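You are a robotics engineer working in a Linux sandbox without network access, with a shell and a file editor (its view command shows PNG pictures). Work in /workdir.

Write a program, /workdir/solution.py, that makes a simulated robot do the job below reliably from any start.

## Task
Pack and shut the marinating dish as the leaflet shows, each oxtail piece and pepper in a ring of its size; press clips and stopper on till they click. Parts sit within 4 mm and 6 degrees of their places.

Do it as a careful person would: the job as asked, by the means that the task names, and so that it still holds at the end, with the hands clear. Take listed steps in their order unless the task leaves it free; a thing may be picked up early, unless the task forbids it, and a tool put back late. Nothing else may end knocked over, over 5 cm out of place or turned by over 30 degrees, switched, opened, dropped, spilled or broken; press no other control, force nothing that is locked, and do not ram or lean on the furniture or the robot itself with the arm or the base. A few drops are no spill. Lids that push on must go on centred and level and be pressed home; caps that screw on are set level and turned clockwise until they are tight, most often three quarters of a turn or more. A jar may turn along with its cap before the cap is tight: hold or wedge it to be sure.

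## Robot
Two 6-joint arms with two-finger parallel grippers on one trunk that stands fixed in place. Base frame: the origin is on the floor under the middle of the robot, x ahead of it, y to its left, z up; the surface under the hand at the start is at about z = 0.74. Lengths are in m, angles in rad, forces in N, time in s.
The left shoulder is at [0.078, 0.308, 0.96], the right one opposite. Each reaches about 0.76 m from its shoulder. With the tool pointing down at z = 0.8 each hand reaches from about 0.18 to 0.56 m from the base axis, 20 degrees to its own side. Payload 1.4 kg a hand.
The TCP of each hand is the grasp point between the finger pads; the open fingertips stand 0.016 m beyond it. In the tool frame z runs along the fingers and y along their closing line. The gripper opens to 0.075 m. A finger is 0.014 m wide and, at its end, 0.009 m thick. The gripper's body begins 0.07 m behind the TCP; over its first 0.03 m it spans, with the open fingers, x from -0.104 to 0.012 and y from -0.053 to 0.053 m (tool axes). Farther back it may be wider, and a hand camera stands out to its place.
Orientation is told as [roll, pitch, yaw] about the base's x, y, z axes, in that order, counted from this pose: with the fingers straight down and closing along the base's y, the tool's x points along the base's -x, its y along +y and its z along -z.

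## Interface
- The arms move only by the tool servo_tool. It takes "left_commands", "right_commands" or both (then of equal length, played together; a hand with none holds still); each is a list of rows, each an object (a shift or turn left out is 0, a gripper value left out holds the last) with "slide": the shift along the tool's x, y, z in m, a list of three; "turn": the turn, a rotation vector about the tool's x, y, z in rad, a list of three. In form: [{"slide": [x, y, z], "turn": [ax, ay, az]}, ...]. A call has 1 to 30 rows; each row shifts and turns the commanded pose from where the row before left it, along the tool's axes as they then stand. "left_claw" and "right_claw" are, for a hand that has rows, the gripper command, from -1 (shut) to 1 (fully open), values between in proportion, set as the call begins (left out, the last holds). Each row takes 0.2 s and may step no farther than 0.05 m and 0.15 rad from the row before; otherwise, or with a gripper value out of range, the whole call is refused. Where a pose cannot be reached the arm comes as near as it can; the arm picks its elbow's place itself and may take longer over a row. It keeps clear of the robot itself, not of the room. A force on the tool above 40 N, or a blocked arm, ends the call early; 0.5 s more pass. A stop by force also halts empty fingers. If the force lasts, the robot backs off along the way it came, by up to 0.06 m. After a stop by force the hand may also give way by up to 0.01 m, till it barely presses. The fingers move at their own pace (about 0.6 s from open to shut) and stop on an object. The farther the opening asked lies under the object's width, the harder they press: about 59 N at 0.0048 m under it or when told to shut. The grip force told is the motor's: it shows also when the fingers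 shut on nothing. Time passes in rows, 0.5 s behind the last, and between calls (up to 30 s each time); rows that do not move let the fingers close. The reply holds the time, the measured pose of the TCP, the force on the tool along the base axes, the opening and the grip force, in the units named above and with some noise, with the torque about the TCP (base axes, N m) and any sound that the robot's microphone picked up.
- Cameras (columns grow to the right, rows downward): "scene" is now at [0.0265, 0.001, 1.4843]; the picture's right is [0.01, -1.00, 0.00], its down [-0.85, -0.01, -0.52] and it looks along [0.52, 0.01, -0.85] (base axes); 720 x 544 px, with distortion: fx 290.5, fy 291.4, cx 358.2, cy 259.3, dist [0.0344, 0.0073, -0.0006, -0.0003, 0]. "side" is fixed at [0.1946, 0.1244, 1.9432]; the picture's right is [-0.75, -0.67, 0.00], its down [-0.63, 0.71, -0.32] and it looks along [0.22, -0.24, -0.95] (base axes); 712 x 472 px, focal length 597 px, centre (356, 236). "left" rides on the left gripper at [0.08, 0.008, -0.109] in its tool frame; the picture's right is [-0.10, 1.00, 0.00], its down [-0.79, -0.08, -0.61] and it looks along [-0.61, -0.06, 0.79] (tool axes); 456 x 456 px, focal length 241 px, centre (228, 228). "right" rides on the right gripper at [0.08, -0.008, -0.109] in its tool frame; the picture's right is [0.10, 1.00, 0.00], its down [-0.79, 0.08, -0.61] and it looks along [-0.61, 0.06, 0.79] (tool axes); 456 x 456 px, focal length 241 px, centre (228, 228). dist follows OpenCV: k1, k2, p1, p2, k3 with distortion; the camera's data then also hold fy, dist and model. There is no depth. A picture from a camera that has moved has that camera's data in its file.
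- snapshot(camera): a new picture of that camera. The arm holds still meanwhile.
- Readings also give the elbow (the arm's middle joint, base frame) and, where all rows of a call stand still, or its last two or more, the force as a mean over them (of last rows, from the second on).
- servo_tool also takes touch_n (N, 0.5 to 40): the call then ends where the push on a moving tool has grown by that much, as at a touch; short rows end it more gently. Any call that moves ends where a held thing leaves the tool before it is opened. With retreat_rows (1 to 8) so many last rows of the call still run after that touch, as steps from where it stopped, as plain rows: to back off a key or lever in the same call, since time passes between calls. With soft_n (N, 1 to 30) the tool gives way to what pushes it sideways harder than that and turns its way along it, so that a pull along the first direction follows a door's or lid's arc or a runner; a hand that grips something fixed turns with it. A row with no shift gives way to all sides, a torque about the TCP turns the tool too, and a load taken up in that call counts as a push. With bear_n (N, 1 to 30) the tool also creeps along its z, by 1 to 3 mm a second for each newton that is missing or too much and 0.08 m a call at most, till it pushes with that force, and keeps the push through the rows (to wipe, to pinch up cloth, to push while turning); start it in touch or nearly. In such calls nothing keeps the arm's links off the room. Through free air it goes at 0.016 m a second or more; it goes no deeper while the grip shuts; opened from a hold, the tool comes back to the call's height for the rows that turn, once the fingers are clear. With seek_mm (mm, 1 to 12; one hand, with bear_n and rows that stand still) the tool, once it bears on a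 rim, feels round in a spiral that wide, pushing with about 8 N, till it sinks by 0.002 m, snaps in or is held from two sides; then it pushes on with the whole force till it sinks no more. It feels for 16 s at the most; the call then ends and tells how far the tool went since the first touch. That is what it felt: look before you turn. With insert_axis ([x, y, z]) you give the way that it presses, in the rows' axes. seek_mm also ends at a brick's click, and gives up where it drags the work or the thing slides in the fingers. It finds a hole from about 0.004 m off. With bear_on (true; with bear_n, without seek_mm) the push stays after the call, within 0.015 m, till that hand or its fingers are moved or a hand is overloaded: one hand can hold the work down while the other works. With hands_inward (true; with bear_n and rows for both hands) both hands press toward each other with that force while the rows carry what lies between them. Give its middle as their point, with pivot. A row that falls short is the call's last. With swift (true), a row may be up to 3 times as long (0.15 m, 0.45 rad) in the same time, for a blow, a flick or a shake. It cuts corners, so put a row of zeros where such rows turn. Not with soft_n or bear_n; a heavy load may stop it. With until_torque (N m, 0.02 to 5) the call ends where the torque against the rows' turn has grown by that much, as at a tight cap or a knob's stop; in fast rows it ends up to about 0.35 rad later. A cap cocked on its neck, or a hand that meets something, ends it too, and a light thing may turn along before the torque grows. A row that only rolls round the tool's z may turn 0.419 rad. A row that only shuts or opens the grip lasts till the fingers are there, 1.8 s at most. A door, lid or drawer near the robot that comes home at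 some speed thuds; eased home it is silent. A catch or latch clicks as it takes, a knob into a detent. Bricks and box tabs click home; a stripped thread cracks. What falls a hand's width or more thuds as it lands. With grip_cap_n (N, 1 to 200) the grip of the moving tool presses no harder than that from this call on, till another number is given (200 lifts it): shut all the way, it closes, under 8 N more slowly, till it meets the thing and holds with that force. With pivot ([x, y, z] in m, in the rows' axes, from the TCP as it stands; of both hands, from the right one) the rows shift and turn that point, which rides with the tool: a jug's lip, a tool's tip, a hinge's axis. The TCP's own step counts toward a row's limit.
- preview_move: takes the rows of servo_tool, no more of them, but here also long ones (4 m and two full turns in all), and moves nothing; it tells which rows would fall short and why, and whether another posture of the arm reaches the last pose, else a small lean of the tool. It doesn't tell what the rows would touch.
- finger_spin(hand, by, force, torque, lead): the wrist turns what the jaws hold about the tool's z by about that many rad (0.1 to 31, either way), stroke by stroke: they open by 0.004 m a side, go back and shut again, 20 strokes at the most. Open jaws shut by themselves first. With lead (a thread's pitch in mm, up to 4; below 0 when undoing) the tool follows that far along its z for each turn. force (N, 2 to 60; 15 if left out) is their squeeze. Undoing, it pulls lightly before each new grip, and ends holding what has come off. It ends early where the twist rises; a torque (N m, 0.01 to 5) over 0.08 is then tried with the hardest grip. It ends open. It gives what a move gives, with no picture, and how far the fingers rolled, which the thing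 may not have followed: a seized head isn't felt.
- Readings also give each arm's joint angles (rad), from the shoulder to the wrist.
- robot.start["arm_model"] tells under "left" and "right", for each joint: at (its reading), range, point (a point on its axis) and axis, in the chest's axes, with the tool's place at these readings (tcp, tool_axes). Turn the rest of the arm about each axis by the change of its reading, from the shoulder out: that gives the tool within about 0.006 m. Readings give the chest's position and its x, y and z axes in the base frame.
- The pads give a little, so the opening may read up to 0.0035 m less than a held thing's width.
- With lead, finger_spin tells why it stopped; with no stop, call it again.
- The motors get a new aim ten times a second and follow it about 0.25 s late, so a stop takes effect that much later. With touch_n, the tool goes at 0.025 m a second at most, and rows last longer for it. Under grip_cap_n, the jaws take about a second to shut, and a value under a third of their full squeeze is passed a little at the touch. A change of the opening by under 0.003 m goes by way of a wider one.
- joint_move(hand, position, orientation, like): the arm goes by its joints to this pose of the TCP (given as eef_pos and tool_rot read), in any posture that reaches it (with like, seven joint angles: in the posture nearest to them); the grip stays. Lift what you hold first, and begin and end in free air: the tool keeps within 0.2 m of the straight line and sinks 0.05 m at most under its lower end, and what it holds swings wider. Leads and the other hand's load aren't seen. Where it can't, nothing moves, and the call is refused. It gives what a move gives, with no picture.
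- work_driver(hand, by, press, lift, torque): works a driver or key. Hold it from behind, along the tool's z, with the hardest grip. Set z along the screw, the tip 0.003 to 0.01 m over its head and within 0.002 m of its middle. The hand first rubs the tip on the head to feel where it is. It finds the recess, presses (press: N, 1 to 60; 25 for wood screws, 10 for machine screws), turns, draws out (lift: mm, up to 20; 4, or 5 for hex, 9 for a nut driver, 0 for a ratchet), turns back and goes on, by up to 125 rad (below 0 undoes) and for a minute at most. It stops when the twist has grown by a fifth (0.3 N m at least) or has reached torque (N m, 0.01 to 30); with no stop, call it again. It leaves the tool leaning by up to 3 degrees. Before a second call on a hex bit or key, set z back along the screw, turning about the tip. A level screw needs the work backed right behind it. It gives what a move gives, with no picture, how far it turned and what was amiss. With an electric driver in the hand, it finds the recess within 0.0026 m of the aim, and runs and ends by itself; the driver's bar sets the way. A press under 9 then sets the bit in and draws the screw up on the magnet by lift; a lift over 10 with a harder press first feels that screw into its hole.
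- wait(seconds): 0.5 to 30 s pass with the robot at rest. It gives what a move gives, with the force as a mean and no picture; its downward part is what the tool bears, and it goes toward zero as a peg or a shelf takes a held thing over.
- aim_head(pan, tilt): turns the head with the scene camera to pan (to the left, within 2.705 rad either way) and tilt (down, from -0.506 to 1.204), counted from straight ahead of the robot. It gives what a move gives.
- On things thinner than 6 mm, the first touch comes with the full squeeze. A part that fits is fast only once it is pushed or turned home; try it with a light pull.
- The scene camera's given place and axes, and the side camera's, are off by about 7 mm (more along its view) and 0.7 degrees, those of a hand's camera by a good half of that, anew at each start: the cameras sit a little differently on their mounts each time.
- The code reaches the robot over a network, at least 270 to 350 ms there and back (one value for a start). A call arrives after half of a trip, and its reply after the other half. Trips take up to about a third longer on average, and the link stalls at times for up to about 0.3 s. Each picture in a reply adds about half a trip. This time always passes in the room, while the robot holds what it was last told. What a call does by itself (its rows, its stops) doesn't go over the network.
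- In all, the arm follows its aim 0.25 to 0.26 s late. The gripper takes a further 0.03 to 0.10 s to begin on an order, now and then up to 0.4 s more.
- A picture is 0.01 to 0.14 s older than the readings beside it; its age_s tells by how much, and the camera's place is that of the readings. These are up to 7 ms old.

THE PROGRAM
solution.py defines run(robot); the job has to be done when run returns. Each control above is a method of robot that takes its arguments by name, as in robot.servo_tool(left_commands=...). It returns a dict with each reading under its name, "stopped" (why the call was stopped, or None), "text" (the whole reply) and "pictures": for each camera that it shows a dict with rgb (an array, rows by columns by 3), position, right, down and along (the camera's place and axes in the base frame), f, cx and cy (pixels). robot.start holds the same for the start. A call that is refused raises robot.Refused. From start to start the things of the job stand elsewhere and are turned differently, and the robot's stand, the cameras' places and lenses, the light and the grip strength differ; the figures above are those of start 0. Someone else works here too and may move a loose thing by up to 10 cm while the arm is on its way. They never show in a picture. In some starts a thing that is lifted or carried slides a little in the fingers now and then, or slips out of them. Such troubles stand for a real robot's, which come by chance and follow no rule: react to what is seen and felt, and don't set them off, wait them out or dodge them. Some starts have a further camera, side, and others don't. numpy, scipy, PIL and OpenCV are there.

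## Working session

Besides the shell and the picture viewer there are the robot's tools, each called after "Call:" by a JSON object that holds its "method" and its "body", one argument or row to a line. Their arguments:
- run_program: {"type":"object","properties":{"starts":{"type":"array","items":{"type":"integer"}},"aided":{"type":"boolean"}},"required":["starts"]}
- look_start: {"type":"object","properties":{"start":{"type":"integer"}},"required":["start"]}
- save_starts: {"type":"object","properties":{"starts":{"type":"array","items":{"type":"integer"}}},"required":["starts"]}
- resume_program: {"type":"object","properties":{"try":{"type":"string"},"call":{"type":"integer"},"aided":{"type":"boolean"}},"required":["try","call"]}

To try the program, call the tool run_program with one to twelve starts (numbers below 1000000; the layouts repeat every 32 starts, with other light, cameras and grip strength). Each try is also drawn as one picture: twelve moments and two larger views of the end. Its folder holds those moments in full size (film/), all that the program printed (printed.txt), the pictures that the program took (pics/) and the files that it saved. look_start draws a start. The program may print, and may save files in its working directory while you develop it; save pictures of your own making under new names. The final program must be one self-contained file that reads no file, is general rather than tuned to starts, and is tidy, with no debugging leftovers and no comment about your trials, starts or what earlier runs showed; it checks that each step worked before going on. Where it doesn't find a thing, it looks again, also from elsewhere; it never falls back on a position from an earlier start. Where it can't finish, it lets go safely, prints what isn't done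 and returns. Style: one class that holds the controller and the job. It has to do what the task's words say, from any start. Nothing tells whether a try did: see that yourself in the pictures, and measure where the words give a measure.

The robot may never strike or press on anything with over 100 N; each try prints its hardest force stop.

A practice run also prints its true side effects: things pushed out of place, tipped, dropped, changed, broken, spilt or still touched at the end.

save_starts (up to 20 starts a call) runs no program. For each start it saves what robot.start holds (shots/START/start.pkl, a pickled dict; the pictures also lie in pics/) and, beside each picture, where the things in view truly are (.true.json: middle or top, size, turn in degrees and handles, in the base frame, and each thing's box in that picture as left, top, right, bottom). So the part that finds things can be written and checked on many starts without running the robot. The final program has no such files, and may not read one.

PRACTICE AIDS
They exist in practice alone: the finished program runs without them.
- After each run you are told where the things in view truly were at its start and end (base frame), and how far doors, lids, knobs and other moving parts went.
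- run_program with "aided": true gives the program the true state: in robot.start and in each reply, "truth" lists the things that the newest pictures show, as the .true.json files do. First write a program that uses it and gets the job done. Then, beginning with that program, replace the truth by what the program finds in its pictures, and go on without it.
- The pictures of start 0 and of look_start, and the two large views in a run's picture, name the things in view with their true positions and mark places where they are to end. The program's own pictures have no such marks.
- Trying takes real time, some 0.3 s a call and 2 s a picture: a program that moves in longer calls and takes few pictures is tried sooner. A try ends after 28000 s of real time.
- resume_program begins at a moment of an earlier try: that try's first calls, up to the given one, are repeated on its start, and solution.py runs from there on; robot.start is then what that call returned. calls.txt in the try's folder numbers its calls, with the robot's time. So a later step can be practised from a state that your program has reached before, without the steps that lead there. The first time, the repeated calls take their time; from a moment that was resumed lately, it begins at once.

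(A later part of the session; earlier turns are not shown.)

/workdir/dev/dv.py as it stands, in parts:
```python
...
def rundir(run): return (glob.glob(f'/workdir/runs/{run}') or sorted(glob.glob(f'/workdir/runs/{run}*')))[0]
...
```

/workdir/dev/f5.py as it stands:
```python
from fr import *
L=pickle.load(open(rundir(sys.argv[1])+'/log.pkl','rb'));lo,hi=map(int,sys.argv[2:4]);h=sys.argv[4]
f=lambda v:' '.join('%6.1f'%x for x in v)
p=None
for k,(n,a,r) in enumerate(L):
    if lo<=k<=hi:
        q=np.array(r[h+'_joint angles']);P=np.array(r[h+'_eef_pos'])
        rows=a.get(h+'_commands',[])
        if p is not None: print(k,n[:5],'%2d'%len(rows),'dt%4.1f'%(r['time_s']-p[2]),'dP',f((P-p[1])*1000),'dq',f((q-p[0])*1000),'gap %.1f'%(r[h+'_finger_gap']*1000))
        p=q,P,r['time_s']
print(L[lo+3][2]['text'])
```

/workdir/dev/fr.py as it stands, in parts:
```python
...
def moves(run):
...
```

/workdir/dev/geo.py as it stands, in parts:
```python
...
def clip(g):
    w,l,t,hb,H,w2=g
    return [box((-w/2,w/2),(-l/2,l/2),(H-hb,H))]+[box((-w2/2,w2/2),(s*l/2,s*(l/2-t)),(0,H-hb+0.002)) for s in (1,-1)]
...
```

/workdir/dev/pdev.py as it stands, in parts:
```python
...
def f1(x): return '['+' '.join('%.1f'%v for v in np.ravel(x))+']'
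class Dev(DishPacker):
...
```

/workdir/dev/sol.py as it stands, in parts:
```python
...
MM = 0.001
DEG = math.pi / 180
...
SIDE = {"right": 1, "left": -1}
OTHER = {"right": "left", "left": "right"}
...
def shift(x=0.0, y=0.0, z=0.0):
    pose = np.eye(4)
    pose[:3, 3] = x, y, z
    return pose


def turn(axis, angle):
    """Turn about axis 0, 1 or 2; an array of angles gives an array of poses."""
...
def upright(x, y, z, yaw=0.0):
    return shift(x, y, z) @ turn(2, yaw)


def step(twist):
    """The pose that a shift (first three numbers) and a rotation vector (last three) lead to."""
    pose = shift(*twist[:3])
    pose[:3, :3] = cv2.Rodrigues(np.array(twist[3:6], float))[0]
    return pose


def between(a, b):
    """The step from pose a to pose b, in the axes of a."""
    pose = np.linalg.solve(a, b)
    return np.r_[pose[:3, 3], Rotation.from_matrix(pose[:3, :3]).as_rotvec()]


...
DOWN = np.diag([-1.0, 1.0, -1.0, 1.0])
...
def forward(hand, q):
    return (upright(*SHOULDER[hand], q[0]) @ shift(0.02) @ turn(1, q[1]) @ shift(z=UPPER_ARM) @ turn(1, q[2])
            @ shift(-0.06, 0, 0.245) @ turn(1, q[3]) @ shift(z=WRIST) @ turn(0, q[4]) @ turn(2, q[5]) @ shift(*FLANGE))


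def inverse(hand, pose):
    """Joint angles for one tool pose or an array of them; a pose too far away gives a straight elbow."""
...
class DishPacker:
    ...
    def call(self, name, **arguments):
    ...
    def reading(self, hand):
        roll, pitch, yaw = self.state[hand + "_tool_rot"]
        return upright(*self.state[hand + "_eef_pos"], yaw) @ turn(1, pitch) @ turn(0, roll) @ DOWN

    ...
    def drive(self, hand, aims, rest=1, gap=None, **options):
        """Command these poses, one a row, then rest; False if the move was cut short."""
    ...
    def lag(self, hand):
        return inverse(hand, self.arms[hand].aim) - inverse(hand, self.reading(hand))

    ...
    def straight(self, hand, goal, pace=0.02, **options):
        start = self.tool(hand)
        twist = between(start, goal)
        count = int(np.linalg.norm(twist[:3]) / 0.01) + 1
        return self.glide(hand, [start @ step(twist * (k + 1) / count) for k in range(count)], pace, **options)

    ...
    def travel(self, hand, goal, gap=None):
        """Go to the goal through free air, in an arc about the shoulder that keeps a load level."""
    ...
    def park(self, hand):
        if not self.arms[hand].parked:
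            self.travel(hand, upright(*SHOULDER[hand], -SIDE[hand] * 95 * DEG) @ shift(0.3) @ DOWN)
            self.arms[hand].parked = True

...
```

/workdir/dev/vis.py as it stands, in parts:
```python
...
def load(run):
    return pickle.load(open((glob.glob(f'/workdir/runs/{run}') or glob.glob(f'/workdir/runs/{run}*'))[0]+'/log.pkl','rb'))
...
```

```bash
cd /workdir/dev; sed -i "s/if lo<=k<=hi:/if lo<=k<=hi and h+'_eef_pos' in r and h+'_joint angles' in r:/" f5.py; python f5.py 024_start20 101 128 left; python - <<'EOF'
from fr import *
L=pickle.load(open(rundir('024_start20')+'/log.pkl','rb'))
print(L[104][2].keys(), L[104][2]['text'][:300])
EOF
```

```text
102 servo  7 dt 2.3 dP   -1.5   -1.8   44.2 dq    2.0 -129.0    0.0  -50.0  191.0    0.0    0.0 gap 38.4
103 servo 23 dt 5.6 dP    2.9    5.2    9.0 dq   39.0  118.0    0.0 -199.0  225.0 -378.0 -2281.0 gap 47.2
105 servo  5 dt 2.9 dP   -3.7    2.4   -8.4 dq  -11.0   14.0    0.0   19.0  -30.0    0.0  -16.0 gap 47.2
106 servo  7 dt 2.3 dP   -0.3    3.6  -26.1 dq   -5.0   68.0    0.0   26.0  -92.0    7.0   -8.0 gap 47.2
107 servo  6 dt 2.2 dP   -0.2   -0.7  -12.0 dq    2.0   30.0    0.0   18.0  -49.0    0.0    0.0 gap 47.2
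108 servo  3 dt 2.6 dP   -0.3   -0.7   -1.5 dq   -2.0    4.0    0.0    0.0   -2.0   -4.0    0.0 gap 28.0
109 servo  6 dt 2.1 dP   -0.9   -1.1   46.8 dq    2.0 -119.0    0.0  -49.0  171.0    0.0    0.0 gap 28.0
110 servo 24 dt 5.7 dP   35.0 -505.5   41.4 dq 1118.0  522.0    0.0 -1068.0  539.0   -2.0 2626.0 gap 28.0
112 servo  7 dt 3.2 dP   -1.9    0.8  -21.2 dq    2.0    1.0    0.0   80.0  -83.0    0.0    7.0 gap 28.0
113 servo  9 dt 2.7 dP    0.6   -1.7  -35.2 dq    2.0   46.0    0.0   58.0 -103.0    0.0    2.0 gap 28.0
115 servo  4 dt 2.7 dP    0.0   -0.3   -7.7 dq    0.0    9.0    0.0   12.0  -25.0    0.0   -5.0 gap 28.0
116 servo  6 dt 2.2 dP   -0.2    1.0   -8.3 dq    0.0   17.0    0.0    3.0  -12.0    0.0    0.0 gap 28.0
117 servo  2 dt 1.3 dP   -0.3    0.0    0.3 dq    0.0   -2.0    0.0    0.0    0.0    0.0    0.0 gap 28.0
118 servo  3 dt 1.7 dP   -0.1    0.4   -1.1 dq    0.0    7.0    0.0   -7.0    7.0    0.0    0.0 gap 39.1
119 servo  7 dt 2.3 dP    0.4   -0.1   61.3 dq   -2.0  -63.0    0.0 -129.0  194.0    0.0   -2.0 gap 39.1
121 servo  2 dt 2.2 dP   -0.7    0.5    2.2 dq    2.0   -3.0    0.0   -5.0   10.0    2.0    0.0 gap 47.3
122 servo  8 dt 2.6 dP    1.7   -1.2  -17.8 dq   -2.0   -4.0    0.0   78.0  -96.0    0.0    0.0 gap 47.3
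123 servo  8 dt 2.5 dP   -1.3    1.0  -31.4 dq    2.0   41.0    0.0   55.0  -84.0    0.0    2.0 gap 47.3
124 servo  6 dt 2.1 dP    0.5   -0.1  -11.8 dq   -2.0   26.0    0.0   -2.0  -17.0   -2.0    0.0 gap 47.3
125 servo  3 dt 2.7 dP   -1.0   -0.2   -3.3 dq    2.0    7.0    0.0    0.0   -4.0    0.0    3.0 gap 27.9
126 servo  3 dt 1.6 dP   -2.2    1.6    6.2 dq    2.0   -4.0    0.0  -18.0   39.0    0.0    0.0 gap 27.9
127 servo  4 dt 1.7 dP    1.8   -4.9    6.8 dq    5.0  -15.0    0.0    0.0  -11.0    4.0    4.0 gap 27.9
128 servo  6 dt 2.2 dP    1.7   -0.9   -7.8 dq   -2.0   -2.0    0.0   37.0  -52.0   -4.0    2.0 gap 27.9
taken
dict_keys(['stopped', 'text', 'taken', 'truth', 'pictures']) taken
```

```bash
cd /workdir/dev; cat > f6.py <<'EOF'
from fr import *
def jac(h,q): return np.array([between(forward(h,q),forward(h,q+1e-5*a)) for a in np.eye(6)]).T/1e-5
def world(h,q):
    J=jac(h,q);R=forward(h,q)[:3,:3];return np.vstack([R@J[:3],R@J[3:]])
D={}
for run in sys.argv[1:]:
    M=moves(run)
    for h in SIDE:
        m=[x for x in M if x['h']==h]
        if len(m)<40: continue
        for x in m: x['J']=world(h,x['q'])
        def sim(d,ret=False):
            s=np.zeros(6);out=[];prev=None
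            for x in m:
                s0=s.copy()
                for dc in np.diff(x['A'],axis=0): s=np.clip(s+dc/d,-1,1)
                lag0=x['A'][0]-x['q0'];lag=x['A'][-1]-x['q']
                mv=np.linalg.norm(forward(h,x['A'][-1])[:3,3]-forward(h,x['A'][0])[:3,3])
                free=x['T'][2,3]>0.788 and forward(h,x['q0'])[2,3]>0.788
                if 0.002<mv<0.06 and np.abs(x['A'][-1]-x['A'][0]).max()<.25 and free and prev is not None and abs(prev['gap']-x['gap'])<.012:
                    out.append(np.r_[(x['J']@(lag-lag0-d*(s-s0)))*[1e3,1e3,1e3,200,200,100],np.abs(s-s0).sum()])
                prev=x
            return np.array(out)
        r=least_squares(lambda p:sim(np.exp(p)/1000)[:,:6].ravel(),np.log([2,7,4.5,5.5,3,3]),loss='soft_l1',f_scale=1,diff_step=.03)
        e=sim(np.exp(r.x)/1000);e0=sim(np.full(6,1e-6));rev=e[:,6]>2
        rms=lambda e:np.round(np.sqrt((e[:,:3]**2).mean(0)),1)
        print(run,h,len(e),rev.sum(),'d',np.round(np.exp(r.x),1),'rev',rms(e0[rev]),'->',rms(e[rev]),'same',rms(e0[~rev]),'->',rms(e[~rev]))
EOF
python f6.py 024_start9 024_start20 024_start19 024_start5; ls ../runs | tail -22 | tr '\n' ' '
```

```text
024_start9 left 192 135 d [ 1.5  7.6  5.4  5.8 14.8  1.4] rev [2.1 1.6 6.8] -> [1.3 1.1 3.7] same [1.  0.9 3.3] -> [0.9 0.8 2.4]
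024_start20 right 180 129 d [ 1.1 10.2  9.3 13.5  6.3  2.5] rev [5.6 3.6 9.1] -> [3.2 2.1 5.1] same [1.2 0.9 2.8] -> [1.2 1.1 2.8]
024_start20 left 85 55 d [1.5 6.4 5.  5.5 5.3 2.9] rev [1.2 1.5 5.6] -> [0.9 1.1 2.7] same [1.  1.5 3.9] -> [1.2 1.5 2.9]
024_start19 right 51 35 d [2.  7.2 5.6 6.9 3.  1.7] rev [1.7 1.2 6.2] -> [1.2 0.8 4. ] same [0.8 0.9 2.2] -> [0.7 0.9 2.1]
024_start19 left 104 72 d [ 2.2  8.6  5.   6.  13.7  2.3] rev [2.4 2.5 8.6] -> [1.5 2.1 4.8] same [1.  1.6 5.5] -> [0.9 1.3 4.7]
024_start5 right 14 7 d [1.7 5.5 2.3 6.3 0.8 1.8] rev [1.1 1.7 1.9] -> [0.7 1.7 1.5] same [0.8 1.2 2.8] -> [0.8 0.8 1.2]
024_start5 left 55 38 d [ 1.9  4.1  8.7 10.1 12.5  2.5] rev [3.5 3.3 5.9] -> [3.2 2.6 4.5] same [1.5 1.4 5.6] -> [1.2 1.6 5.2]
016_start0 017_start16 017_start21 018_start16 018_start21 019_start11 019_start20 019_start9 020_start11 020_start16 020_start19 020_start21 021_start11 022_start11 023_start11 023_start16 023_start19 023_start21 024_start19 024_start20 024_start5 024_start9 
```

```bash
cd /workdir/dev; cat build.py; cat p11.py pat.py; sed -n 1,40p wrap.py
```

```text
# build.py [final | extra.py ...] [RUN:call]
import glob,sys,base64,pickle
src=''.join(open(f).read() for f in sorted(glob.glob('/workdir/dev/src/[a-e]_*.py')))
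open('/workdir/dev/sol.py','w').write(src)
A=sys.argv[1:]
if A==['final']: open('/workdir/solution.py','w').write(src)
elif A:
    out=src+'\n\n'+open('/workdir/dev/wrap.py').read()+open('/workdir/dev/pdev.py').read()
    for a in A:
        if ':' in a:
            run,k=a.split(':');d=glob.glob('/workdir/runs/'+run+'*')[0];L=pickle.load(open(d+'/log.pkl','rb'))
            st={}
            for x in L[:int(k)+1]: st.update({n:v for n,v in x[2].items() if n.startswith(('left_','right_','time_s'))})
            out+=f"\nRESUME=({k},{base64.b64encode(open(f'{d}/states/{k}.pkl','rb').read())!r},{st!r})\n"
        elif a not in('pdev.py','dev'): out+='\n'+open('/workdir/dev/'+a).read()
    open('/workdir/solution.py','w').write(out)
def probe(s):
    h='right';s.call('joint_move',hand=h,position=list(s.state[h+'_eef_pos']),orientation=list(s.state[h+'_tool_rot']),like=list(s.state[h+'_joint angles']));s.arms[h].aim=s.reading(h)
    for i in range(7):
        if s.to_do(): s.attempt(s.advance) or s.attempt(s.let_go,s.survey)
Dev.probe=probe
PATIENCE=6
import pickle as _pk, time as _tm
np.set_printoptions(precision=3,suppress=True,linewidth=170)
KINDS={'clip':CLIP,'dish':DISH,'rack':RACK,'lid':LID,'pepper':PEPPER,'small':SMALL,'large':LARGE,'stopper':STOPPER}
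def kindof(t): return next((v for k,v in KINDS.items() if k in t['name']),None)
def tpose(t): return upright(*t['centre'][:2],t['foot_top_z'][0],t['yaw']*DEG)
def mmdeg(x): return np.r_[x[:3]/MM,x[3:6]/DEG].round(1)
class Logged:
    def __init__(s,robot):
        s.r=robot;s.start=robot.start;s.Refused=robot.Refused;s.log=[('start',{},dict(robot.start))];s.truth=robot.start.get('truth');s.notes=[]
    def __getattr__(s,name):
        def f(**kw):
            r=getattr(s.r,name)(**kw);s.log.append((name,kw,dict(r,pictures={n:dict(p,rgb=cv2.imencode('.jpg',p['rgb'],[cv2.IMWRITE_JPEG_QUALITY,97,cv2.IMWRITE_JPEG_SAMPLING_FACTOR,cv2.IMWRITE_JPEG_SAMPLING_FACTOR_444])[1]) for n,p in r.get('pictures',{}).items()})))
            if r.get('truth') and r.get('pictures'): s.truth=r['truth']
            return r
        return f
    def save(s): _pk.dump(s.log,open('log.pkl','wb'))
import io as _io, base64 as _b64, os as _os
def _globals():
    ks=[DISH,RACK,LID,TRAY,PEPPER,SMALL,LARGE,CLIP,STOPPER];G={k.name:k for k in ks}
    for i,st in enumerate(_STEPS0):
        for j,o in enumerate(st[2]): G[f'seat{i}_{j}']=o
    for c in (Thing,Site,Arm,Block): G[c.__name__]=c
    return G
_STEPS0=list(STEPS)
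def dump_state(s):
    ids={id(v):k for k,v in _globals().items()}
    def enc(o,memo):
        if id(o) in ids: return ('G',ids[id(o)])
        if isinstance(o,(Thing,Site,Arm,Block)):
            if id(o) in memo: return ('R',memo[id(o)])
            memo[id(o)]=n=len(memo);return ('O',type(o).__name__,n,{k:enc(v,memo) for k,v in vars(o).items()})
        if isinstance(o,(list,tuple)): return ('L' if isinstance(o,list) else 'T',[enc(v,memo) for v in o])
        if isinstance(o,dict): return ('D',{k:enc(v,memo) for k,v in o.items()})
        return ('A',o.tolist()) if isinstance(o,np.ndarray) else ('V',o.item() if isinstance(o,np.generic) else o)
    return _pk.dumps(enc({k:v for k,v in vars(s).items() if k not in ('robot','state','f')},{}))
def load_state(s,b):
    G=_globals();memo={}
    def dec(o):
        t=o[0]
        if t=='G': return G[o[1]]
```

```bash
cd /workdir/dev; cat > p12.py <<'EOF'
def probe(s):
    h='right';arm=s.arms[h];rng=np.random.default_rng(1)
    s.park('left')
    G=upright(0.42,-0.12,0.86,0.5)@turn(1,-8*DEG)@DOWN
    s.travel(h,shift(z=.03)@G)
    def q(): return inverse(h,s.reading(h))
    def go(qs,rest=1): s.drive(h,[forward(h,x) for x in qs],rest)
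    s.straight(h,G)
    print('creep',f1(s.lag(h)*1000))
    for t in (.5,.5,1,2,4):
        s.call('wait',seconds=t);print('  ',t,f1(s.lag(h)*1000),f1(np.array(s.state[h+'_joint angles'])*1000))
    c=inverse(h,arm.aim)
    for j in (0,1,2,3,4):
        q0=q();out=[];a=0
        for d in [3]*8+[-3]*14+[3]*6:
            a+=d;go([c+np.eye(6)[j]*a/1000]);out.append((q()-q0)[j]*1000)
        print('joint',j+1,f1(out))
    D=np.array([2.2,8,6,7,4,3])/1000
    T=[np.r_[rng.uniform(-6,6,3)*MM,0,0,0] for _ in range(10)]
    P=forward(h,c)
    for name,amp,pat in (('plain',0,[0]),('d1',1,[2,-2,1.6,-1.6,1.2,-1.2,.8,-.8,.4,-.4]),('d2',1,[2,2,-1.7,-1.7,1.3,1.3,-.9,-.9,.5,.5]),('d3',1,[3,-3,2,-2,1,-1])):
        E=[]
        for t in T:
            g=inverse(h,P@step(t));now=inverse(h,arm.aim)
            go([now+(g-now)*.5,g]+[g+D*p*np.array([1,1,-1,1,1,1]) for p in pat]+[g]);E.append(np.r_[s.lag(h)*1000,(s.reading(h)-arm.aim)[:3,3]/MM])
        E=np.array(E);print(name,'mean',f1(E.mean(0)),'sd',f1(E.std(0)))
Dev.probe=probe
EOF
python build.py p12.py
```

```text
(no output)
```

Call:
{"method": "run_program", "body": {
  "starts": [21],
  "aided": true
}}

```text
start 21: the program ran to its end; ended at 319 s after 188 calls; force stops 0; side effects: none; picture: runs/025_start21/film.png
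truly, at the start (base frame, m): marinating dish middle [0.295, -0.1, 0.77], turned -90.0 degrees; marinating rack middle [0.449, 0.2, 0.761], turned -90.0 degrees; large curried oxtail piece middle [0.311, 0.412, 0.757], turned 121.0 degrees; large curried oxtail piece middle [0.312, 0.192, 0.761], turned -2.0 degrees; large curried oxtail piece middle [0.245, 0.116, 0.761], turned 65.0 degrees; large curried oxtail piece middle [0.328, 0.333, 0.757], turned 93.0 degrees; small curried oxtail piece middle [0.291, 0.266, 0.761], turned -90.0 degrees; small curried oxtail piece middle [0.313, 0.116, 0.761], turned -2.0 degrees; scotch bonnet pepper middle [0.436, 0.047, 0.756], turned -80.0 degrees; scotch bonnet pepper middle [0.5, 0.044, 0.756], turned 54.0 degrees; marinating lid middle [0.319, -0.456, 0.757], turned 113.0 degrees; lid clip middle [0.497, -0.28, 0.751], turned 31.0 degrees; lid clip middle [0.437, -0.082, 0.751], turned 106.0 degrees; lid clip middle [0.468, -0.215, 0.751], turned 97.0 degrees; lid clip middle [0.472, -0.161, 0.751], turned 32.0 degrees; vent stopper middle [0.423, -0.005, 0.752], turned 155.0 degrees
truly, at the end (base frame, m): marinating dish middle [0.295, -0.1, 0.77], turned -90.0 degrees; marinating rack middle [0.449, 0.2, 0.761], turned -90.0 degrees; large curried oxtail piece middle [0.311, 0.412, 0.757], turned 121.0 degrees; large curried oxtail piece middle [0.312, 0.192, 0.761], turned -2.0 degrees; large curried oxtail piece middle [0.245, 0.116, 0.761], turned 65.0 degrees; large curried oxtail piece middle [0.328, 0.333, 0.757], turned 93.0 degrees; small curried oxtail piece middle [0.291, 0.266, 0.761], turned -90.0 degrees; small curried oxtail piece middle [0.313, 0.116, 0.761], turned -2.0 degrees; scotch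 bonnet pepper middle [0.436, 0.047, 0.756], turned -80.0 degrees; scotch bonnet pepper middle [0.5, 0.044, 0.756], turned 54.0 degrees; marinating lid middle [0.319, -0.456, 0.757], turned 113.0 degrees; lid clip middle [0.497, -0.28, 0.751], turned 31.0 degrees; lid clip middle [0.437, -0.082, 0.751], turned 106.0 degrees; lid clip middle [0.468, -0.215, 0.751], turned 97.0 degrees; lid clip middle [0.472, -0.161, 0.751], turned 32.0 degrees; vent stopper middle [0.423, -0.005, 0.752], turned 155.0 degrees
creep [0.3 5.0 -0.0 0.8 -1.5 -0.6]
   0.5 [0.3 5.9 -1.5 2.4 -1.5 -0.6] [463.0 611.0 0.0 1491.0 880.0 1566.0 -38.0]
   0.5 [0.3 5.9 -1.5 2.4 -1.5 -0.6] [463.0 611.0 0.0 1491.0 880.0 1566.0 -38.0]
   1 [0.3 5.9 -1.5 2.4 -1.5 -0.6] [463.0 611.0 0.0 1491.0 880.0 1566.0 -38.0]
   2 [0.2 4.0 1.3 -0.4 -1.5 -0.6] [463.0 611.0 0.0 1491.0 880.0 1566.0 -38.0]
   4 [0.6 3.7 1.3 -0.2 -1.5 -0.3] [463.0 611.0 0.0 1491.0 880.0 1564.0 -38.0]
joint 1 [1.9 2.7 3.9 8.7 11.6 17.2 19.2 19.6 20.1 17.1 15.9 12.8 12.5 10.0 7.9 3.2 -1.3 -2.1 -5.8 -8.5 -12.8 -14.0 -12.1 -11.2 -9.4 -8.3 -6.8 -2.9]
joint 2 [0.3 -0.3 8.5 8.8 7.8 9.1 16.6 18.0 17.9 17.7 17.6 13.9 13.9 13.9 7.7 7.1 5.6 6.1 1.6 1.6 -7.2 -9.5 -9.8 -11.7 -11.3 -10.5 -11.4 -3.9]
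joint 3 [3.7 13.4 12.0 23.3 22.0 32.2 33.0 37.5 30.6 28.3 17.0 19.0 14.7 9.1 1.9 1.1 1.5 1.8 1.0 -1.6 -1.6 -4.5 -6.5 3.2 4.0 9.0 7.9 18.9]
joint 4 [7.5 7.5 6.6 10.5 10.9 14.3 13.5 14.3 19.8 18.5 21.6 20.7 16.0 15.6 15.8 4.5 4.6 4.8 -8.2 -8.3 -9.0 -8.2 -9.6 -11.7 -11.4 -10.8 -4.9 -4.9]
joint 5 [5.2 5.2 4.9 15.2 15.4 15.3 15.1 24.4 24.5 23.9 24.1 15.1 15.1 15.1 7.0 6.8 6.8 -2.2 -2.2 -2.0 -11.1 -11.0 -11.1 -9.1 -9.0 -9.3 0.2 0.2]
plain mean [0.3 9.2 -15.5 3.5 3.0 0.8 -3.0 -1.1 -0.1] sd [2.5 7.8 5.1 4.5 1.3 3.0 1.3 0.9 2.3]
d1 mean [0.4 10.7 -15.4 5.4 1.5 0.0 -2.3 -1.0 0.5] sd [1.2 1.8 2.3 2.0 1.0 1.9 0.3 0.6 0.7]
d2 mean [-0.9 10.3 -17.6 6.4 1.3 -0.2 -3.0 -0.8 -0.2] sd [1.2 2.0 3.7 3.5 1.0 1.1 0.4 0.4 1.0]
d3 mean [0.2 11.1 -20.2 9.7 4.0 1.7 -2.8 -0.9 -0.5] sd [0.8 2.5 4.6 4.0 0.9 1.2 0.6 0.3 0.8]
```

```bash
cd /workdir/dev; cat > f7.py <<'EOF'
from fr import *
M=[x for x in moves(sys.argv[1]) if x['h']=='right'];lo,hi=map(int,sys.argv[2:4])
f=lambda v:' '.join('%5.1f'%x for x in v)
m=[x for x in M if lo<=x['k']<=hi];c=m[0]['A'][0];r0=np.array(m[0]['raw'])
for x in m:
    raw=(np.array(x['raw'])-r0)[[0,1,3,4,5,6]]*1000
    print('%3d'%x['k'],'cmd',f((x['A'][-1]-c)[1:4]*1000),'| q',f((x['q']-c)*1000),'| raw',' '.join('%3.0f'%v for v in raw),'| P',f((x['T']-forward('right',x['A'][-1]))[:3,3]*1000))
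EOF
python f7.py 025_start21 62 122
```

```text
 62 cmd   3.0   0.0   0.0 | q   0.2  -4.6  10.6  -5.7  -0.5   1.0 | raw   0   0   0   0   0   0 | P  -1.2  -0.4   0.4
 63 cmd   6.0   0.0   0.0 | q   0.6  -5.5  14.4 -10.7  -0.6   1.4 | raw   0  -2   4  -3   0   0 | P  -0.9  -0.0   1.0
 64 cmd   9.0   0.0  -0.0 | q   0.8   2.0   3.3   1.9  -0.2   1.6 | raw   0   5  -7   9   0   0 | P  -0.9   0.0   1.9
 65 cmd   9.0   3.0  -0.0 | q   0.6   2.3   7.0  -0.1  -0.1   1.4 | raw   0   5  -2   6   0   0 | P  -0.7   0.0   1.6
 66 cmd   9.0   6.0  -0.0 | q   0.2   1.8  16.7  -4.2  -0.0   0.9 | raw   0   5   5   4   0   0 | P  -1.5  -0.6   0.2
 67 cmd   9.0   9.0  -0.0 | q  -1.5   3.4  15.4  -2.5  -1.9   1.2 | raw  -2   5   7   4   0   0 | P  -0.7  -0.6   0.6
 68 cmd   9.0  12.0  -0.0 | q   1.7   2.6  26.6  -5.9  -0.4   2.4 | raw   1   7  16   0   0   1 | P  -2.7  -0.4  -1.0
 69 cmd   9.0  15.0  -0.0 | q  -0.7   3.1  25.3  -5.1  -0.5   2.0 | raw  -2   5  16   0   0   0 | P  -1.2  -0.7  -0.2
 70 cmd   9.0  18.0  -0.0 | q  -0.5   2.6  35.6  -9.9  -0.3   2.1 | raw  -2   5  26  -5   0   0 | P  -2.3  -1.2  -1.7
 71 cmd   9.0  21.0  -0.0 | q  -0.7   2.1  36.4 -10.2  -0.3   2.0 | raw  -2   5  26  -3   0   0 | P  -1.5  -0.9  -1.0
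 72 cmd   9.0  24.0  -0.0 | q   0.6   4.2  40.9  -9.8  -0.1   1.3 | raw   0   7  33  -5   0   0 | P  -2.4  -0.9  -2.1
 73 cmd   9.0  21.0  -0.0 | q  -1.7   2.3  33.9  -8.0  -0.4   1.0 | raw  -2   5  23   0   0   0 | P  -1.1  -1.2  -0.5
 74 cmd   9.0  18.0  -0.0 | q  -0.5   1.6  31.6  -6.9  -0.5   1.2 | raw  -2   5  21   0   0   0 | P  -1.7  -0.9  -0.4
 75 cmd   9.0  15.0  -0.0 | q  -0.8   3.3  20.4  -0.4  -1.5   1.9 | raw  -2   5  12   6   0   0 | P  -0.9  -0.4   0.9
 76 cmd   9.0  12.0  -0.0 | q  -1.2   1.8  22.3  -2.8  -1.6   1.5 | raw  -2   5  11   6   0   0 | P  -1.6  -1.0   0.3
 77 cmd   9.0   9.0  -0.0 | q  -2.8   1.8  18.1  -0.6  -1.8   0.9 | raw  -4   5   7   7   0   0 | P  -1.5  -1.6   0.6
 78 cmd   9.0   6.0  -0.0 | q  -0.5   1.9  12.4   0.9   0.2   2.2 | raw  -2   5   2   7   0   0 | P  -1.3  -0.8   1.2
 79 cmd   9.0   3.0  -0.0 | q  -0.8   3.7   5.3   3.3   0.1   2.0 | raw  -2   7  -3   9   0   0 | P  -0.8  -0.7   1.5
 80 cmd   9.0   0.0  -0.0 | q  -0.1   4.2   4.4   3.6  -0.1   0.7 | raw  -2   9  -5  11   0   0 | P  -1.6  -0.8   0.8
 81 cmd   9.0  -3.0  -0.0 | q  -1.9   2.4   4.8   0.0   1.7   0.9 | raw  -2   7  -5   6   4   0 | P  -1.2  -1.7   0.7
 82 cmd   9.0  -6.0  -0.0 | q  -0.2   3.0   5.1  -0.8  -1.0   2.6 | raw  -2   7  -5   6  -2   0 | P  -2.5  -1.0  -0.3
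 83 cmd   9.0  -9.0  -0.0 | q  -0.5   2.9   4.4   0.0  -1.1   2.3 | raw  -2   7  -7   7  -2   0 | P  -3.3  -1.6  -0.8
 84 cmd   9.0 -12.0  -0.0 | q  -1.4   3.4   1.7  -2.8  -2.4   1.4 | raw  -2   7  -7   2  -2   0 | P  -2.7  -1.5  -1.1
 85 cmd   9.0 -15.0  -0.0 | q  -1.2   3.7   1.7  -3.1  -2.4   1.6 | raw  -2   7  -7   2  -2   0 | P  -3.6  -1.8  -1.9
 86 cmd   9.0 -18.0  -0.0 | q  -0.5   2.9  -1.2  -8.3  -2.9   0.4 | raw  -2   7 -10  -1  -2   0 | P  -2.5  -0.9  -1.6
 87 cmd   9.0 -15.0  -0.0 | q  -1.2   4.3  -3.2  -5.8  -2.6   1.7 | raw  -2   7 -10  -1  -2   0 | P  -1.7  -0.8  -1.0
 88 cmd   9.0 -12.0  -0.0 | q  -0.4   1.7   6.5  -7.9  -1.3   2.4 | raw  -2   5  -2  -3  -2   0 | P  -2.9  -1.3  -1.6
 89 cmd   9.0  -9.0  -0.0 | q   0.2   1.8   7.3  -4.8  -1.4   1.0 | raw   0   5  -2   0  -2   0 | P  -3.1  -1.2  -1.1
 90 cmd   9.0  -6.0  -0.0 | q  -1.1   0.5  12.4  -7.6  -1.2   1.7 | raw  -2   5   2   0  -2   0 | P  -2.7  -1.5  -1.1
 91 cmd   9.0  -3.0  -0.0 | q  -1.3   1.2  11.3  -5.1  -2.2   1.5 | raw  -2   5   2   2  -2   0 | P  -2.2  -1.2  -0.4
 92 cmd   9.0   0.0  -0.0 | q  -0.2  -0.6  22.2  -7.4  -0.8   2.5 | raw  -2   3  12  -1  -2   0 | P  -3.9  -1.8  -1.6
 93 cmd   9.0   0.0   3.0 | q  -1.6  -0.4  19.7   0.1  -2.8   1.2 | raw  -2   3  11   6  -2   0 | P  -4.1  -2.2  -1.0
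 94 cmd   9.0   0.0   6.0 | q  -1.6  -0.4  19.7   0.1  -2.8   1.2 | raw  -2   3  11   6  -2   0 | P  -3.4  -1.8  -1.0
 95 cmd   9.0   0.0   9.0 | q  -1.6  -1.2  21.3  -0.8  -2.8   1.2 | raw  -2   3  12   6  -2   0 | P  -3.0  -1.6  -1.1
 96 cmd   9.0   0.0  12.0 | q  -1.1  -0.4  20.5   3.2  -2.5   1.6 | raw  -2   3  11  11  -2   0 | P  -3.1  -1.5  -1.3
 97 cmd   9.0   0.0  15.0 | q  -1.1  -0.5  20.3   3.5  -2.5   1.6 | raw  -2   3  11  11  -2   0 | P  -2.4  -1.1  -1.2
 98 cmd   9.0   0.0  18.0 | q  -1.1  -1.0  20.4   6.9  -2.4   1.5 | raw  -2   3  11  13  -2   0 | P  -2.5  -1.2  -1.0
 99 cmd   9.0   0.0  21.0 | q  -0.9  -1.2  23.4   6.2  -2.6  -0.2 | raw  -2   3  12  14  -2   0 | P  -2.5  -1.2  -1.6
100 cmd   9.0   0.0  24.0 | q  -1.9  -1.3  22.7   7.0  -2.5   0.8 | raw  -2   2  12  13  -2   0 | P  -1.7  -1.2  -1.5
101 cmd   9.0   0.0  21.0 | q  -1.7   0.4  17.6  12.4  -2.4   0.9 | raw  -2   3   9  18  -2   0 | P  -2.2  -1.4  -0.8
102 cmd   9.0   0.0  18.0 | q  -1.9  -0.7  18.0  11.1  -2.5   0.8 | raw  -2   3   9  18  -2   0 | P  -2.6  -1.6  -0.5
103 cmd   9.0   0.0  15.0 | q  -2.8  -0.6   9.8  14.2  -2.8  -0.1 | raw  -4   2   2  20  -2  -2 | P  -1.4  -1.4   1.4
104 cmd   9.0   0.0  12.0 | q  -2.1  -0.7  10.8  13.3  -2.7   0.6 | raw  -2   3   2  20  -2   0 | P  -2.3  -1.6   1.2
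105 cmd   9.0   0.0   9.0 | q   0.0  -0.6  11.3   8.6   0.2   0.8 | raw   0   3   2  14   2   0 | P  -2.3  -1.1   1.1
106 cmd   9.0   0.0   6.0 | q   1.1  -0.5  11.5   8.2   0.3   1.8 | raw   0   3   2  14   2   1 | P  -3.1  -1.0   1.0
107 cmd   9.0   0.0   3.0 | q  -0.2  -0.2  11.0   8.5   0.4   2.5 | raw   0   3   2  14   2   0 | P  -3.5  -1.8   1.0
108 cmd   9.0   0.0  -0.0 | q  -1.1  -1.3  18.5  -2.9   0.1   1.7 | raw  -2   2   9   4   2   1 | P  -3.5  -2.2  -0.4
109 cmd   9.0   0.0  -3.0 | q  -0.9  -1.2  18.2  -2.8   0.1   1.9 | raw  -2   2   9   4   2   1 | P  -4.2  -2.4  -0.3
110 cmd   9.0   0.0  -6.0 | q  -0.9  -0.4  12.2  -2.6  -0.1   1.8 | raw  -2   2   4   4   2   1 | P  -3.2  -1.9   0.8
111 cmd   9.0   0.0  -9.0 | q  -0.7  -2.2  20.1 -15.6  -0.3   2.1 | raw  -2   0  11 -10   2   1 | P  -3.2  -1.8  -0.4
112 cmd   9.0   0.0 -12.0 | q  -0.9  -2.4  20.3 -15.7  -0.3   1.9 | raw  -2   0  11 -10   2   1 | P  -3.9  -2.2  -0.4
113 cmd   9.0   0.0 -15.0 | q  -0.3  -2.4  19.1 -16.4  -0.3   2.5 | raw  -2   2   9 -10   2   1 | P  -4.1  -2.0  -0.1
114 cmd   9.0   0.0 -18.0 | q   1.7  -3.4  10.2 -15.6   1.4   2.5 | raw   1   0   0  -8   2   1 | P  -2.6  -0.6   2.4
115 cmd   9.0   0.0 -15.0 | q   0.4  -2.9  13.1 -17.0   0.6   3.2 | raw   0   2   2 -10   2   1 | P  -2.3  -0.9   1.5
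116 cmd   9.0   0.0 -12.0 | q  -0.2  -3.1  18.4 -19.1  -0.4   2.7 | raw   0   2   7 -12   2   0 | P  -2.7  -1.2   0.3
117 cmd   9.0   0.0  -9.0 | q   0.2  -2.2  21.3 -18.8  -0.5   1.0 | raw   0   2  11 -12   2   1 | P  -3.0  -1.3  -0.7
118 cmd   9.0   0.0  -6.0 | q  -0.5  -2.0  20.5 -18.2  -0.3   2.3 | raw   0   2  11 -12   2   1 | P  -2.1  -1.1  -0.6
119 cmd   9.0   0.0  -3.0 | q  -2.1  -3.1  20.8 -12.2  -3.4   0.7 | raw  -2   2   9  -3  -2   0 | P  -2.7  -1.6  -0.2
120 cmd   9.0   0.0  -0.0 | q  -2.1  -3.1  20.8 -12.2  -3.4   0.7 | raw  -2   2   9  -3  -2   0 | P  -2.0  -1.3  -0.3
121 cmd   9.0   0.0  -0.0 | q  -1.8  -2.2  16.4  -4.1   1.8   0.9 | raw  -2   2   7   2   2   0 | P  -2.5  -1.8   0.4
122 cmd   9.0   0.0  -0.0 | q  -1.8  -2.2  16.4  -4.1   1.8   0.9 | raw  -2   2   7   2   2   0 | P  -2.8  -1.4   0.4
```

```bash
cd /workdir/runs; for r in 024_start9 024_start20 024_start19 024_start5; do echo $r; grep -E "PLAN (large|small|scotch|pep)|CORRECT|CONFIRM (large|small|scotch|pep)|sits (large|small|scotch|pep)" $r/notes.txt | sed -E 's/ cost.*tilt/ tilt/; s/ spin.*//; s/ oxtail piece//; s/ EST.*//; s/scotch bonnet //' | awk '{ $2=""; printf "%s%s", ($3=="PLAN"?"\n":" |"), $0}' | sed -E 's/ +/ /g; s/PLAN ([a-z]+) \[[^]]*\]/\1/; s/(seat|REST) \[[^]]*\]/\1/; s/\|[0-9]+ /|/g; s/sits [a-z]+ //g; s/(CORRECT|CONFIRM) [a-z]+ /\1 /g; s/(True|False) \[(\S+ \S+) [^]]*\]/\1(\2)/g; s/TRUE\[(\S+ \S+)[^]]*\] tilt (\S+)/T(\1;\2)/g' | cut -c1-260; echo; done
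```

```text
024_start9
 |CORRECT T(-1.9 -1.1;0)
81 pepper left seat tilt -8 |True(1.2 0.3) |CONFIRM True T(2.0 0.1;0)
112 pepper left REST tilt 42 |CONFIRM False
128 pepper left seat tilt 8 |False(-2.1 1.3) |CORRECT T(-2.0 0.7;0) |True(0.6 1.4) |CONFIRM True T(1.6 0.9;0)
185 PLAN small oxtail [382.7 156.4 744.0] left seat tilt 16 |oxtail True(1.4 0.7) |CONFIRM oxtail True T(0.5 0.7;0)
213 PLAN small oxtail [270.2 431.3 740.0] left seat tilt 16 |oxtail True(-0.0 1.3) |CONFIRM oxtail True T(-0.2 1.3;0)
233 PLAN large oxtail [335.8 303.4 744.0] left seat tilt -8 |oxtail True(0.6 0.2) |CONFIRM oxtail True T(-1.1 -2.3;0)
260 PLAN large oxtail [312.8 153.6 744.0] right seat tilt -8
285 PLAN large oxtail [314.6 152.7 744.0] right seat tilt 0 |oxtail True(0.7 -1.0) |CONFIRM oxtail True T(-1.7 0.6;0)
306 PLAN large oxtail [382.3 229.6 744.0] left seat tilt -8 |oxtail False(1.7 -3.1) |CORRECT oxtail T(3.3 -1.5;0) |oxtail False(1.6 3.8) |CORRECT oxtail T(2.2 4.8;0) |oxtail False(1.8 2.3) |CORRECT oxtail T(1.6 4.1;0) |oxtail True(-1.4 -1.0) |CONFIRM oxtail Tr
387 PLAN large oxtail [374.6 427.9 740.0] left seat tilt -8 |oxtail False(2.5 1.6) |CORRECT oxtail T(3.3 0.7;0) |oxtail True(-1.0 -1.2) |CONFIRM oxtail True T(0.5 -2.7;0) |False(0.7 3.3) |True(1.9 -1.0) |False(-1.0 3.6) |True(0.5 1.1) |oxtail True(0.5 1.0) |ox

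024_start20

68 pepper right seat tilt 0 |True(-0.0 0.0) |CONFIRM True T(-0.9 0.3;0)
88 pepper left REST tilt 23 |CONFIRM False
102 pepper left seat tilt 0 |False(1.7 1.6) |CORRECT T(1.9 1.3;0) |True(1.7 -1.1) |CONFIRM True T(2.4 -2.3;0)
140 PLAN small oxtail [452.2 320.5 740.0] left seat tilt 16 |oxtail False(1.8 0.7) |CORRECT oxtail T(1.3 0.5;0) |oxtail True(0.3 -1.4) |CONFIRM oxtail True T(-1.0 -1.6;0)
183 PLAN small oxtail [355.5 140.9 744.0] right seat tilt 16 |oxtail True(-0.6 1.1) |CONFIRM oxtail True T(-1.3 0.5;0)
205 PLAN large oxtail [356.1 221.9 744.0] left seat tilt 0 |oxtail True(1.1 0.3) |CONFIRM oxtail True T(1.6 -0.3;0)
225 PLAN large oxtail [267.2 428.1 740.0] left seat tilt -8 |oxtail True(0.7 0.4) |CONFIRM oxtail True T(-0.6 0.2;0)
248 PLAN large oxtail [289.9 145.5 744.0] right seat tilt 0 |oxtail True(-0.3 -1.1) |CONFIRM oxtail True T(-0.4 -0.6;0)
270 PLAN large oxtail [354.9 294.6 744.0] left seat tilt -8 |oxtail False(2.2 -1.8) |CORRECT oxtail T(2.1 -2.1;0) |oxtail False(-1.2 2.5) |CORRECT oxtail T(-1.0 2.6;0) |oxtail True(0.2 -0.9) |CONFIRM oxtail True T(0.3 -0.7;0) |True(1.5 -0.6) |True(0.5 -0.5) |o

024_start19

111 pepper right seat tilt 0 |True(0.7 1.0) |CONFIRM True T(0.9 0.9;0)
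131 pepper right seat tilt 0 |False(-1.7 -1.5) |CORRECT T(-1.6 -2.0;0) |True(-0.9 -0.2) |CONFIRM True T(-1.6 -0.0;0)
169 PLAN small oxtail [283.9 132.5 744.0] right seat tilt 8 |oxtail True(-1.2 1.0) |CONFIRM oxtail True T(-1.1 1.2;0)
190 PLAN small oxtail [339.5 42.7 744.0] right seat tilt 16 |oxtail True(1.4 0.7) |CONFIRM oxtail True T(0.5 -0.1;0)
209 PLAN large oxtail [387.9 203.8 744.0] left seat tilt 0 |oxtail True(1.7 -0.6) |CONFIRM oxtail True T(1.5 1.4;0)
229 PLAN large oxtail [269.9 325.2 740.0] left seat tilt -8 |oxtail False(-3.1 3.2) |CORRECT oxtail T(-2.1 3.5;0) |oxtail False(3.3 -0.9) |CORRECT oxtail T(2.5 1.5;0) |oxtail False(0.0 2.7) |CORRECT oxtail T(-0.5 4.2;0) |oxtail False(-3.1 2.7) |CONFIRM oxtail 
313 PLAN large oxtail [345.0 -107.5 753.0] right seat tilt 0 |oxtail True(-2.0 0.4) |CONFIRM oxtail True T(0.1 0.0;0)
351 PLAN large oxtail [274.4 59.4 744.0] right seat tilt -8
360 PLAN large oxtail [272.3 58.4 744.0] right seat tilt 0 |oxtail False(-1.1 -1.9) |CORRECT oxtail T(-2.4 -2.9;0) |oxtail False(-3.6 1.5) |CORRECT oxtail T(-4.6 1.5;0) |oxtail True(-0.8 0.9) |CONFIRM oxtail True T(-2.0 0.2;0)
417 PLAN large oxtail [305.0 206.8 744.0] right seat tilt 23 |oxtail False(7.1 3.6) |CORRECT oxtail T(8.0 2.5;8) |oxtail True(0.5 -2.0) |CONFIRM oxtail True T(0.0 -3.6;0) |True(1.4 -2.0) |True(0.2 2.2) |oxtail False(-3.6 -0.9) |oxtail False(-3.8 0.9) |oxtail T
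463 PLAN small oxtail [261.0 -180.8 753.0] right seat tilt 8 |oxtail False(2.3 1.0) |CORRECT oxtail T(5.7 -0.1;14) |oxtail True(2.2 -1.1) |CONFIRM oxtail True T(6.0 -2.3;14) |True(0.9 -2.0) |True(0.2 2.1) |oxtail True(2.0 -1.8) |oxtail True(-1.5 0.3) |oxtail T

024_start5
 |CORRECT T(-2.0 -2.0;0)
113 pepper left seat tilt 0 |False(0.4 -2.3) |CORRECT T(-0.0 -1.3;0) |False(2.7 -0.4) |CORRECT T(2.1 1.1;0) |True(-0.3 -0.7) |CONFIRM True T(-1.0 0.4;0) |CORRECT T(3.0 -1.0;0)
214 pepper right seat tilt -8
217 pepper right seat tilt 8 |True(1.2 -0.2) |CONFIRM True T(1.1 -0.3;0)
235 PLAN small oxtail [491.6 -92.5 740.0] right seat tilt 16 |oxtail True(1.3 0.8) |CONFIRM oxtail True T(1.2 1.4;0)
255 PLAN small oxtail [350.5 109.1 744.0] left seat tilt 16 |CONFIRM oxtail False T(8.1 1.1;80)
297 PLAN small oxtail [284.9 -117.0 753.0] right seat tilt 16
304 PLAN small oxtail [285.1 -117.6 753.0] left seat tilt 8
318 PLAN small oxtail [284.7 -117.5 753.0] right seat tilt 8
327 PLAN small oxtail [284.9 -117.9 753.0] left REST tilt 0
338 PLAN small oxtail [284.8 -118.0 753.0] right seat tilt 8
```

```bash
cd /workdir/runs; p(){ awk -v a=$2 -v b=$3 '$1>=a && $1<=b' $1/notes.txt | grep -E "lower|aim|hold|sits|CORR|CONF" | sed -E 's/ [0-9]+s +/ /; s/ M\[[^]]*\]//; s/ sup [^ ]+ c[^ ]+ seen [^ ]+ h[0-9]+//; s/tool off \[[^]]*\]//; s/ oxtail//' | cut -c1-130; }; p 024_start9 307 365; echo; p 024_start19 230 250
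```

```text
312 lower [36.0 13.0 0.0] at [-0.1 0.1 -1.7] F[0.4 -0.7 0.6] lag[1.4 1.3 -1.3]
314 hold gap 38.5 moved [-1.0 -0.1 0.0 0.0 -0.0 -4.3] err[0.1 -7.7 -0.1 -7.3]
318 hold gap 38.5 moved [0.1 0.8 -0.1 0.0 0.0 0.4] err[-0.8 -8.8 2.8 -7.0]
318 aim:  world [-2.2 1.3 68.7] TRUE[2.7 -3.6 64.0 8.4] tilt 1 EST[0.7 -2.3 66.7]
320 lower [52.0 17.0] at [-0.9 -0.8 16.9] F[0.4 -0.8 -0.2] lag[2.6 -0.1 -1.8]
321 hold gap 38.5 moved [-0.3 -0.6 0.0 0.0 0.0 9.9] err[-2.2 -9.2 3.0 2.5]
321 aim:  world [0.9 0.7 17.1] TRUE[1.9 -1.6 12.0 8.4] tilt 1 EST[-1.3 0.2 14.9]
322 lower [11.0] at [2.0 0.8 11.6] F[0.2 -1.3 0.4] lag[1.2 -0.1 -2.5]
323 lower [-3.0] at [-0.5 0.0 3.9] F[-0.5 0.0 2.9] lag[0.8 -1.2 -9.4]
327 sits large False [1.7 -3.1 0.0 0.0 -0.0 0.2]
327 CORRECT large TRUE[3.3 -1.5 0.0 8.4] tilt 0 EST[2.3 -2.7 0.0]
331 lower [36.0 13.0 0.0] at [0.9 -0.3 -0.6] F[0.2 0.7 1.6] lag[0.9 0.1 -2.4]
334 lower [11.0] at [-1.7 -1.4 12.3] F[-1.0 0.3 -0.9] lag[4.3 -1.4 5.8]
335 lower [-3.0] at [1.8 -2.5 4.4] F[-0.3 0.0 -0.2] lag[2.6 0.9 -1.6]
338 lower [11.0] at [3.4 -2.1 18.4] F[2.9 -2.4 0.2] lag[1.8 0.7 0.2]
339 lower [-3.0] at [0.3 -0.9 0.1] F[0.7 -0.5 1.1] lag[0.5 0.3 -3.0]
342 lower [11.0] at [-0.4 -1.8 14.7] F[-2.2 2.7 -0.8] lag[3.8 -0.8 4.4]
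343 lower [-3.0] at [0.1 -3.4 3.2] F[-0.9 0.0 -0.9] lag[3.0 1.4 -1.8]
347 sits large False [1.6 3.8 0.1 0.0 -0.0 1.0]
347 CORRECT large TRUE[2.2 4.8 0.0 7.4] tilt 0 EST[0.8 4.1 0.0]
351 lower [36.0 13.0 0.0] at [0.1 0.3 -0.4] F[0.1 0.3 -0.2] lag[0.7 0.5 -3.4]
354 lower [11.0] at [-0.1 -2.4 14.5] F[1.1 -1.5 -0.8] lag[4.2 -1.2 5.8]
355 lower [-3.0] at [0.4 -3.2 5.4] F[0.3 -0.4 0.7] lag[3.3 1.1 -2.7]
358 lower [11.0] at [1.4 -3.4 18.4] F[-0.3 0.3 0.9] lag[3.7 0.8 -0.3]
359 lower [-3.0] at [-0.0 -0.5 -0.2] F[-0.6 1.0 0.7] lag[3.7 1.3 -3.2]
362 lower [11.0] at [1.8 0.0 15.0] F[0.2 0.5 -1.9] lag[3.2 -2.5 5.2]
363 lower [-3.0] at [1.2 -2.2 3.7] F[-0.5 0.8 -0.5] lag[1.9 -0.9 -1.5]

234 lower [36.0 13.0 0.0] at [0.5 1.5 -0.3] F[0.4 0.5 0.8] lag[-1.7 0.2 -1.3]
236 hold gap 38.8 moved [-0.1 0.3 0.0 -0.0 -0.0 4.9] err[-5.5 -7.8 0.1 0.8]
240 hold gap 38.8 moved [-0.0 0.1 0.0 -0.0 -0.0 0.0] err[-2.4 -10.4 3.2 1.2]
240 aim:  world [0.8 2.3 68.5] TRUE[0.8 0.7 67.0 -1.7] tilt 1 EST[2.2 1.2 70.1]
242 lower [52.0 17.0] at [-0.7 -1.2 17.1] F[1.6 -3.7 -1.2] lag[0.4 1.1 -0.7]
243 hold gap 38.8 moved [0.2 0.1 -0.1 -0.0 -0.0 -1.3] err[-2.9 -11.4 3.1 0.0]
243 aim:  world [2.5 -1.6 18.9] TRUE[-1.3 -0.0 15.0 -1.7] tilt 1 EST[0.8 -2.7 18.6]
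244 lower [11.0] at [0.8 2.7 9.2] F[0.6 -0.7 -0.5] lag[1.1 -0.5 1.1]
245 lower [-3.0] at [2.0 0.7 2.8] F[-1.8 2.2 4.1] lag[-0.3 -0.8 -4.7]
248 lower [11.0] at [2.0 0.3 14.2] F[1.0 -1.2 -0.8] lag[-1.0 -1.6 3.1]
249 lower [-3.0] at [1.1 -1.4 6.7] F[1.0 -0.6 2.3] lag[-2.1 -0.4 -6.6]
```

```bash
cd /workdir/dev; cat > p12.py <<'EOF'
def probe(s):
    rng=np.random.default_rng(1)
    for h,G in (('right',upright(0.36,-0.15,0.86,0.5)@turn(1,8*DEG)@DOWN),('left',upright(0.42,-0.10,0.86,-1.5)@turn(1,-16*DEG)@DOWN)):
        arm=s.arms[h];s.park(OTHER[h]);s.travel(h,shift(z=.03)@G)
        def go(qs,rest=1): s.drive(h,[forward(h,x) for x in qs],rest)
        s.straight(h,G);P=arm.aim
        T=[np.r_[rng.uniform(-4,4,3)*MM,0,0,0] for _ in range(10)]
        def pat(n,a,lo=0.2): return [a*(1-(1-lo)*k/(n-1))*(-1)**k for k in range(n)]
        D=np.array([2.2,8,-6,7,4,3])/1000;D0=D*(0,1,1,1,1,1);D2=np.array([3,7,-8,8,7,5])/1000
        for name,d,p in (('plain',D,[0]),('10x2',D,pat(10,2)),('10x2 noj1',D0,pat(10,2)),('14x2.5 D2',D2,pat(14,2.5,.1)),('8x2 D2',D2,pat(8,2,.3)),('12x1.5 D2',D2,pat(12,1.5,.3))):
            E=[]
            for t in T:
                g=inverse(h,P@step(t));now=inverse(h,arm.aim)
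                go([g+d*x for x in p]+[g],0);e=(s.reading(h)-arm.aim)[:3,3]/MM;E.append(np.r_[s.lag(h)*1000,e])
            E=np.array(E);print(h[0],name,'mean',f1(E.mean(0)[6:]),'sd',f1(E.std(0)))
Dev.probe=probe
EOF
python build.py p12.py
```

```text
(no output)
```

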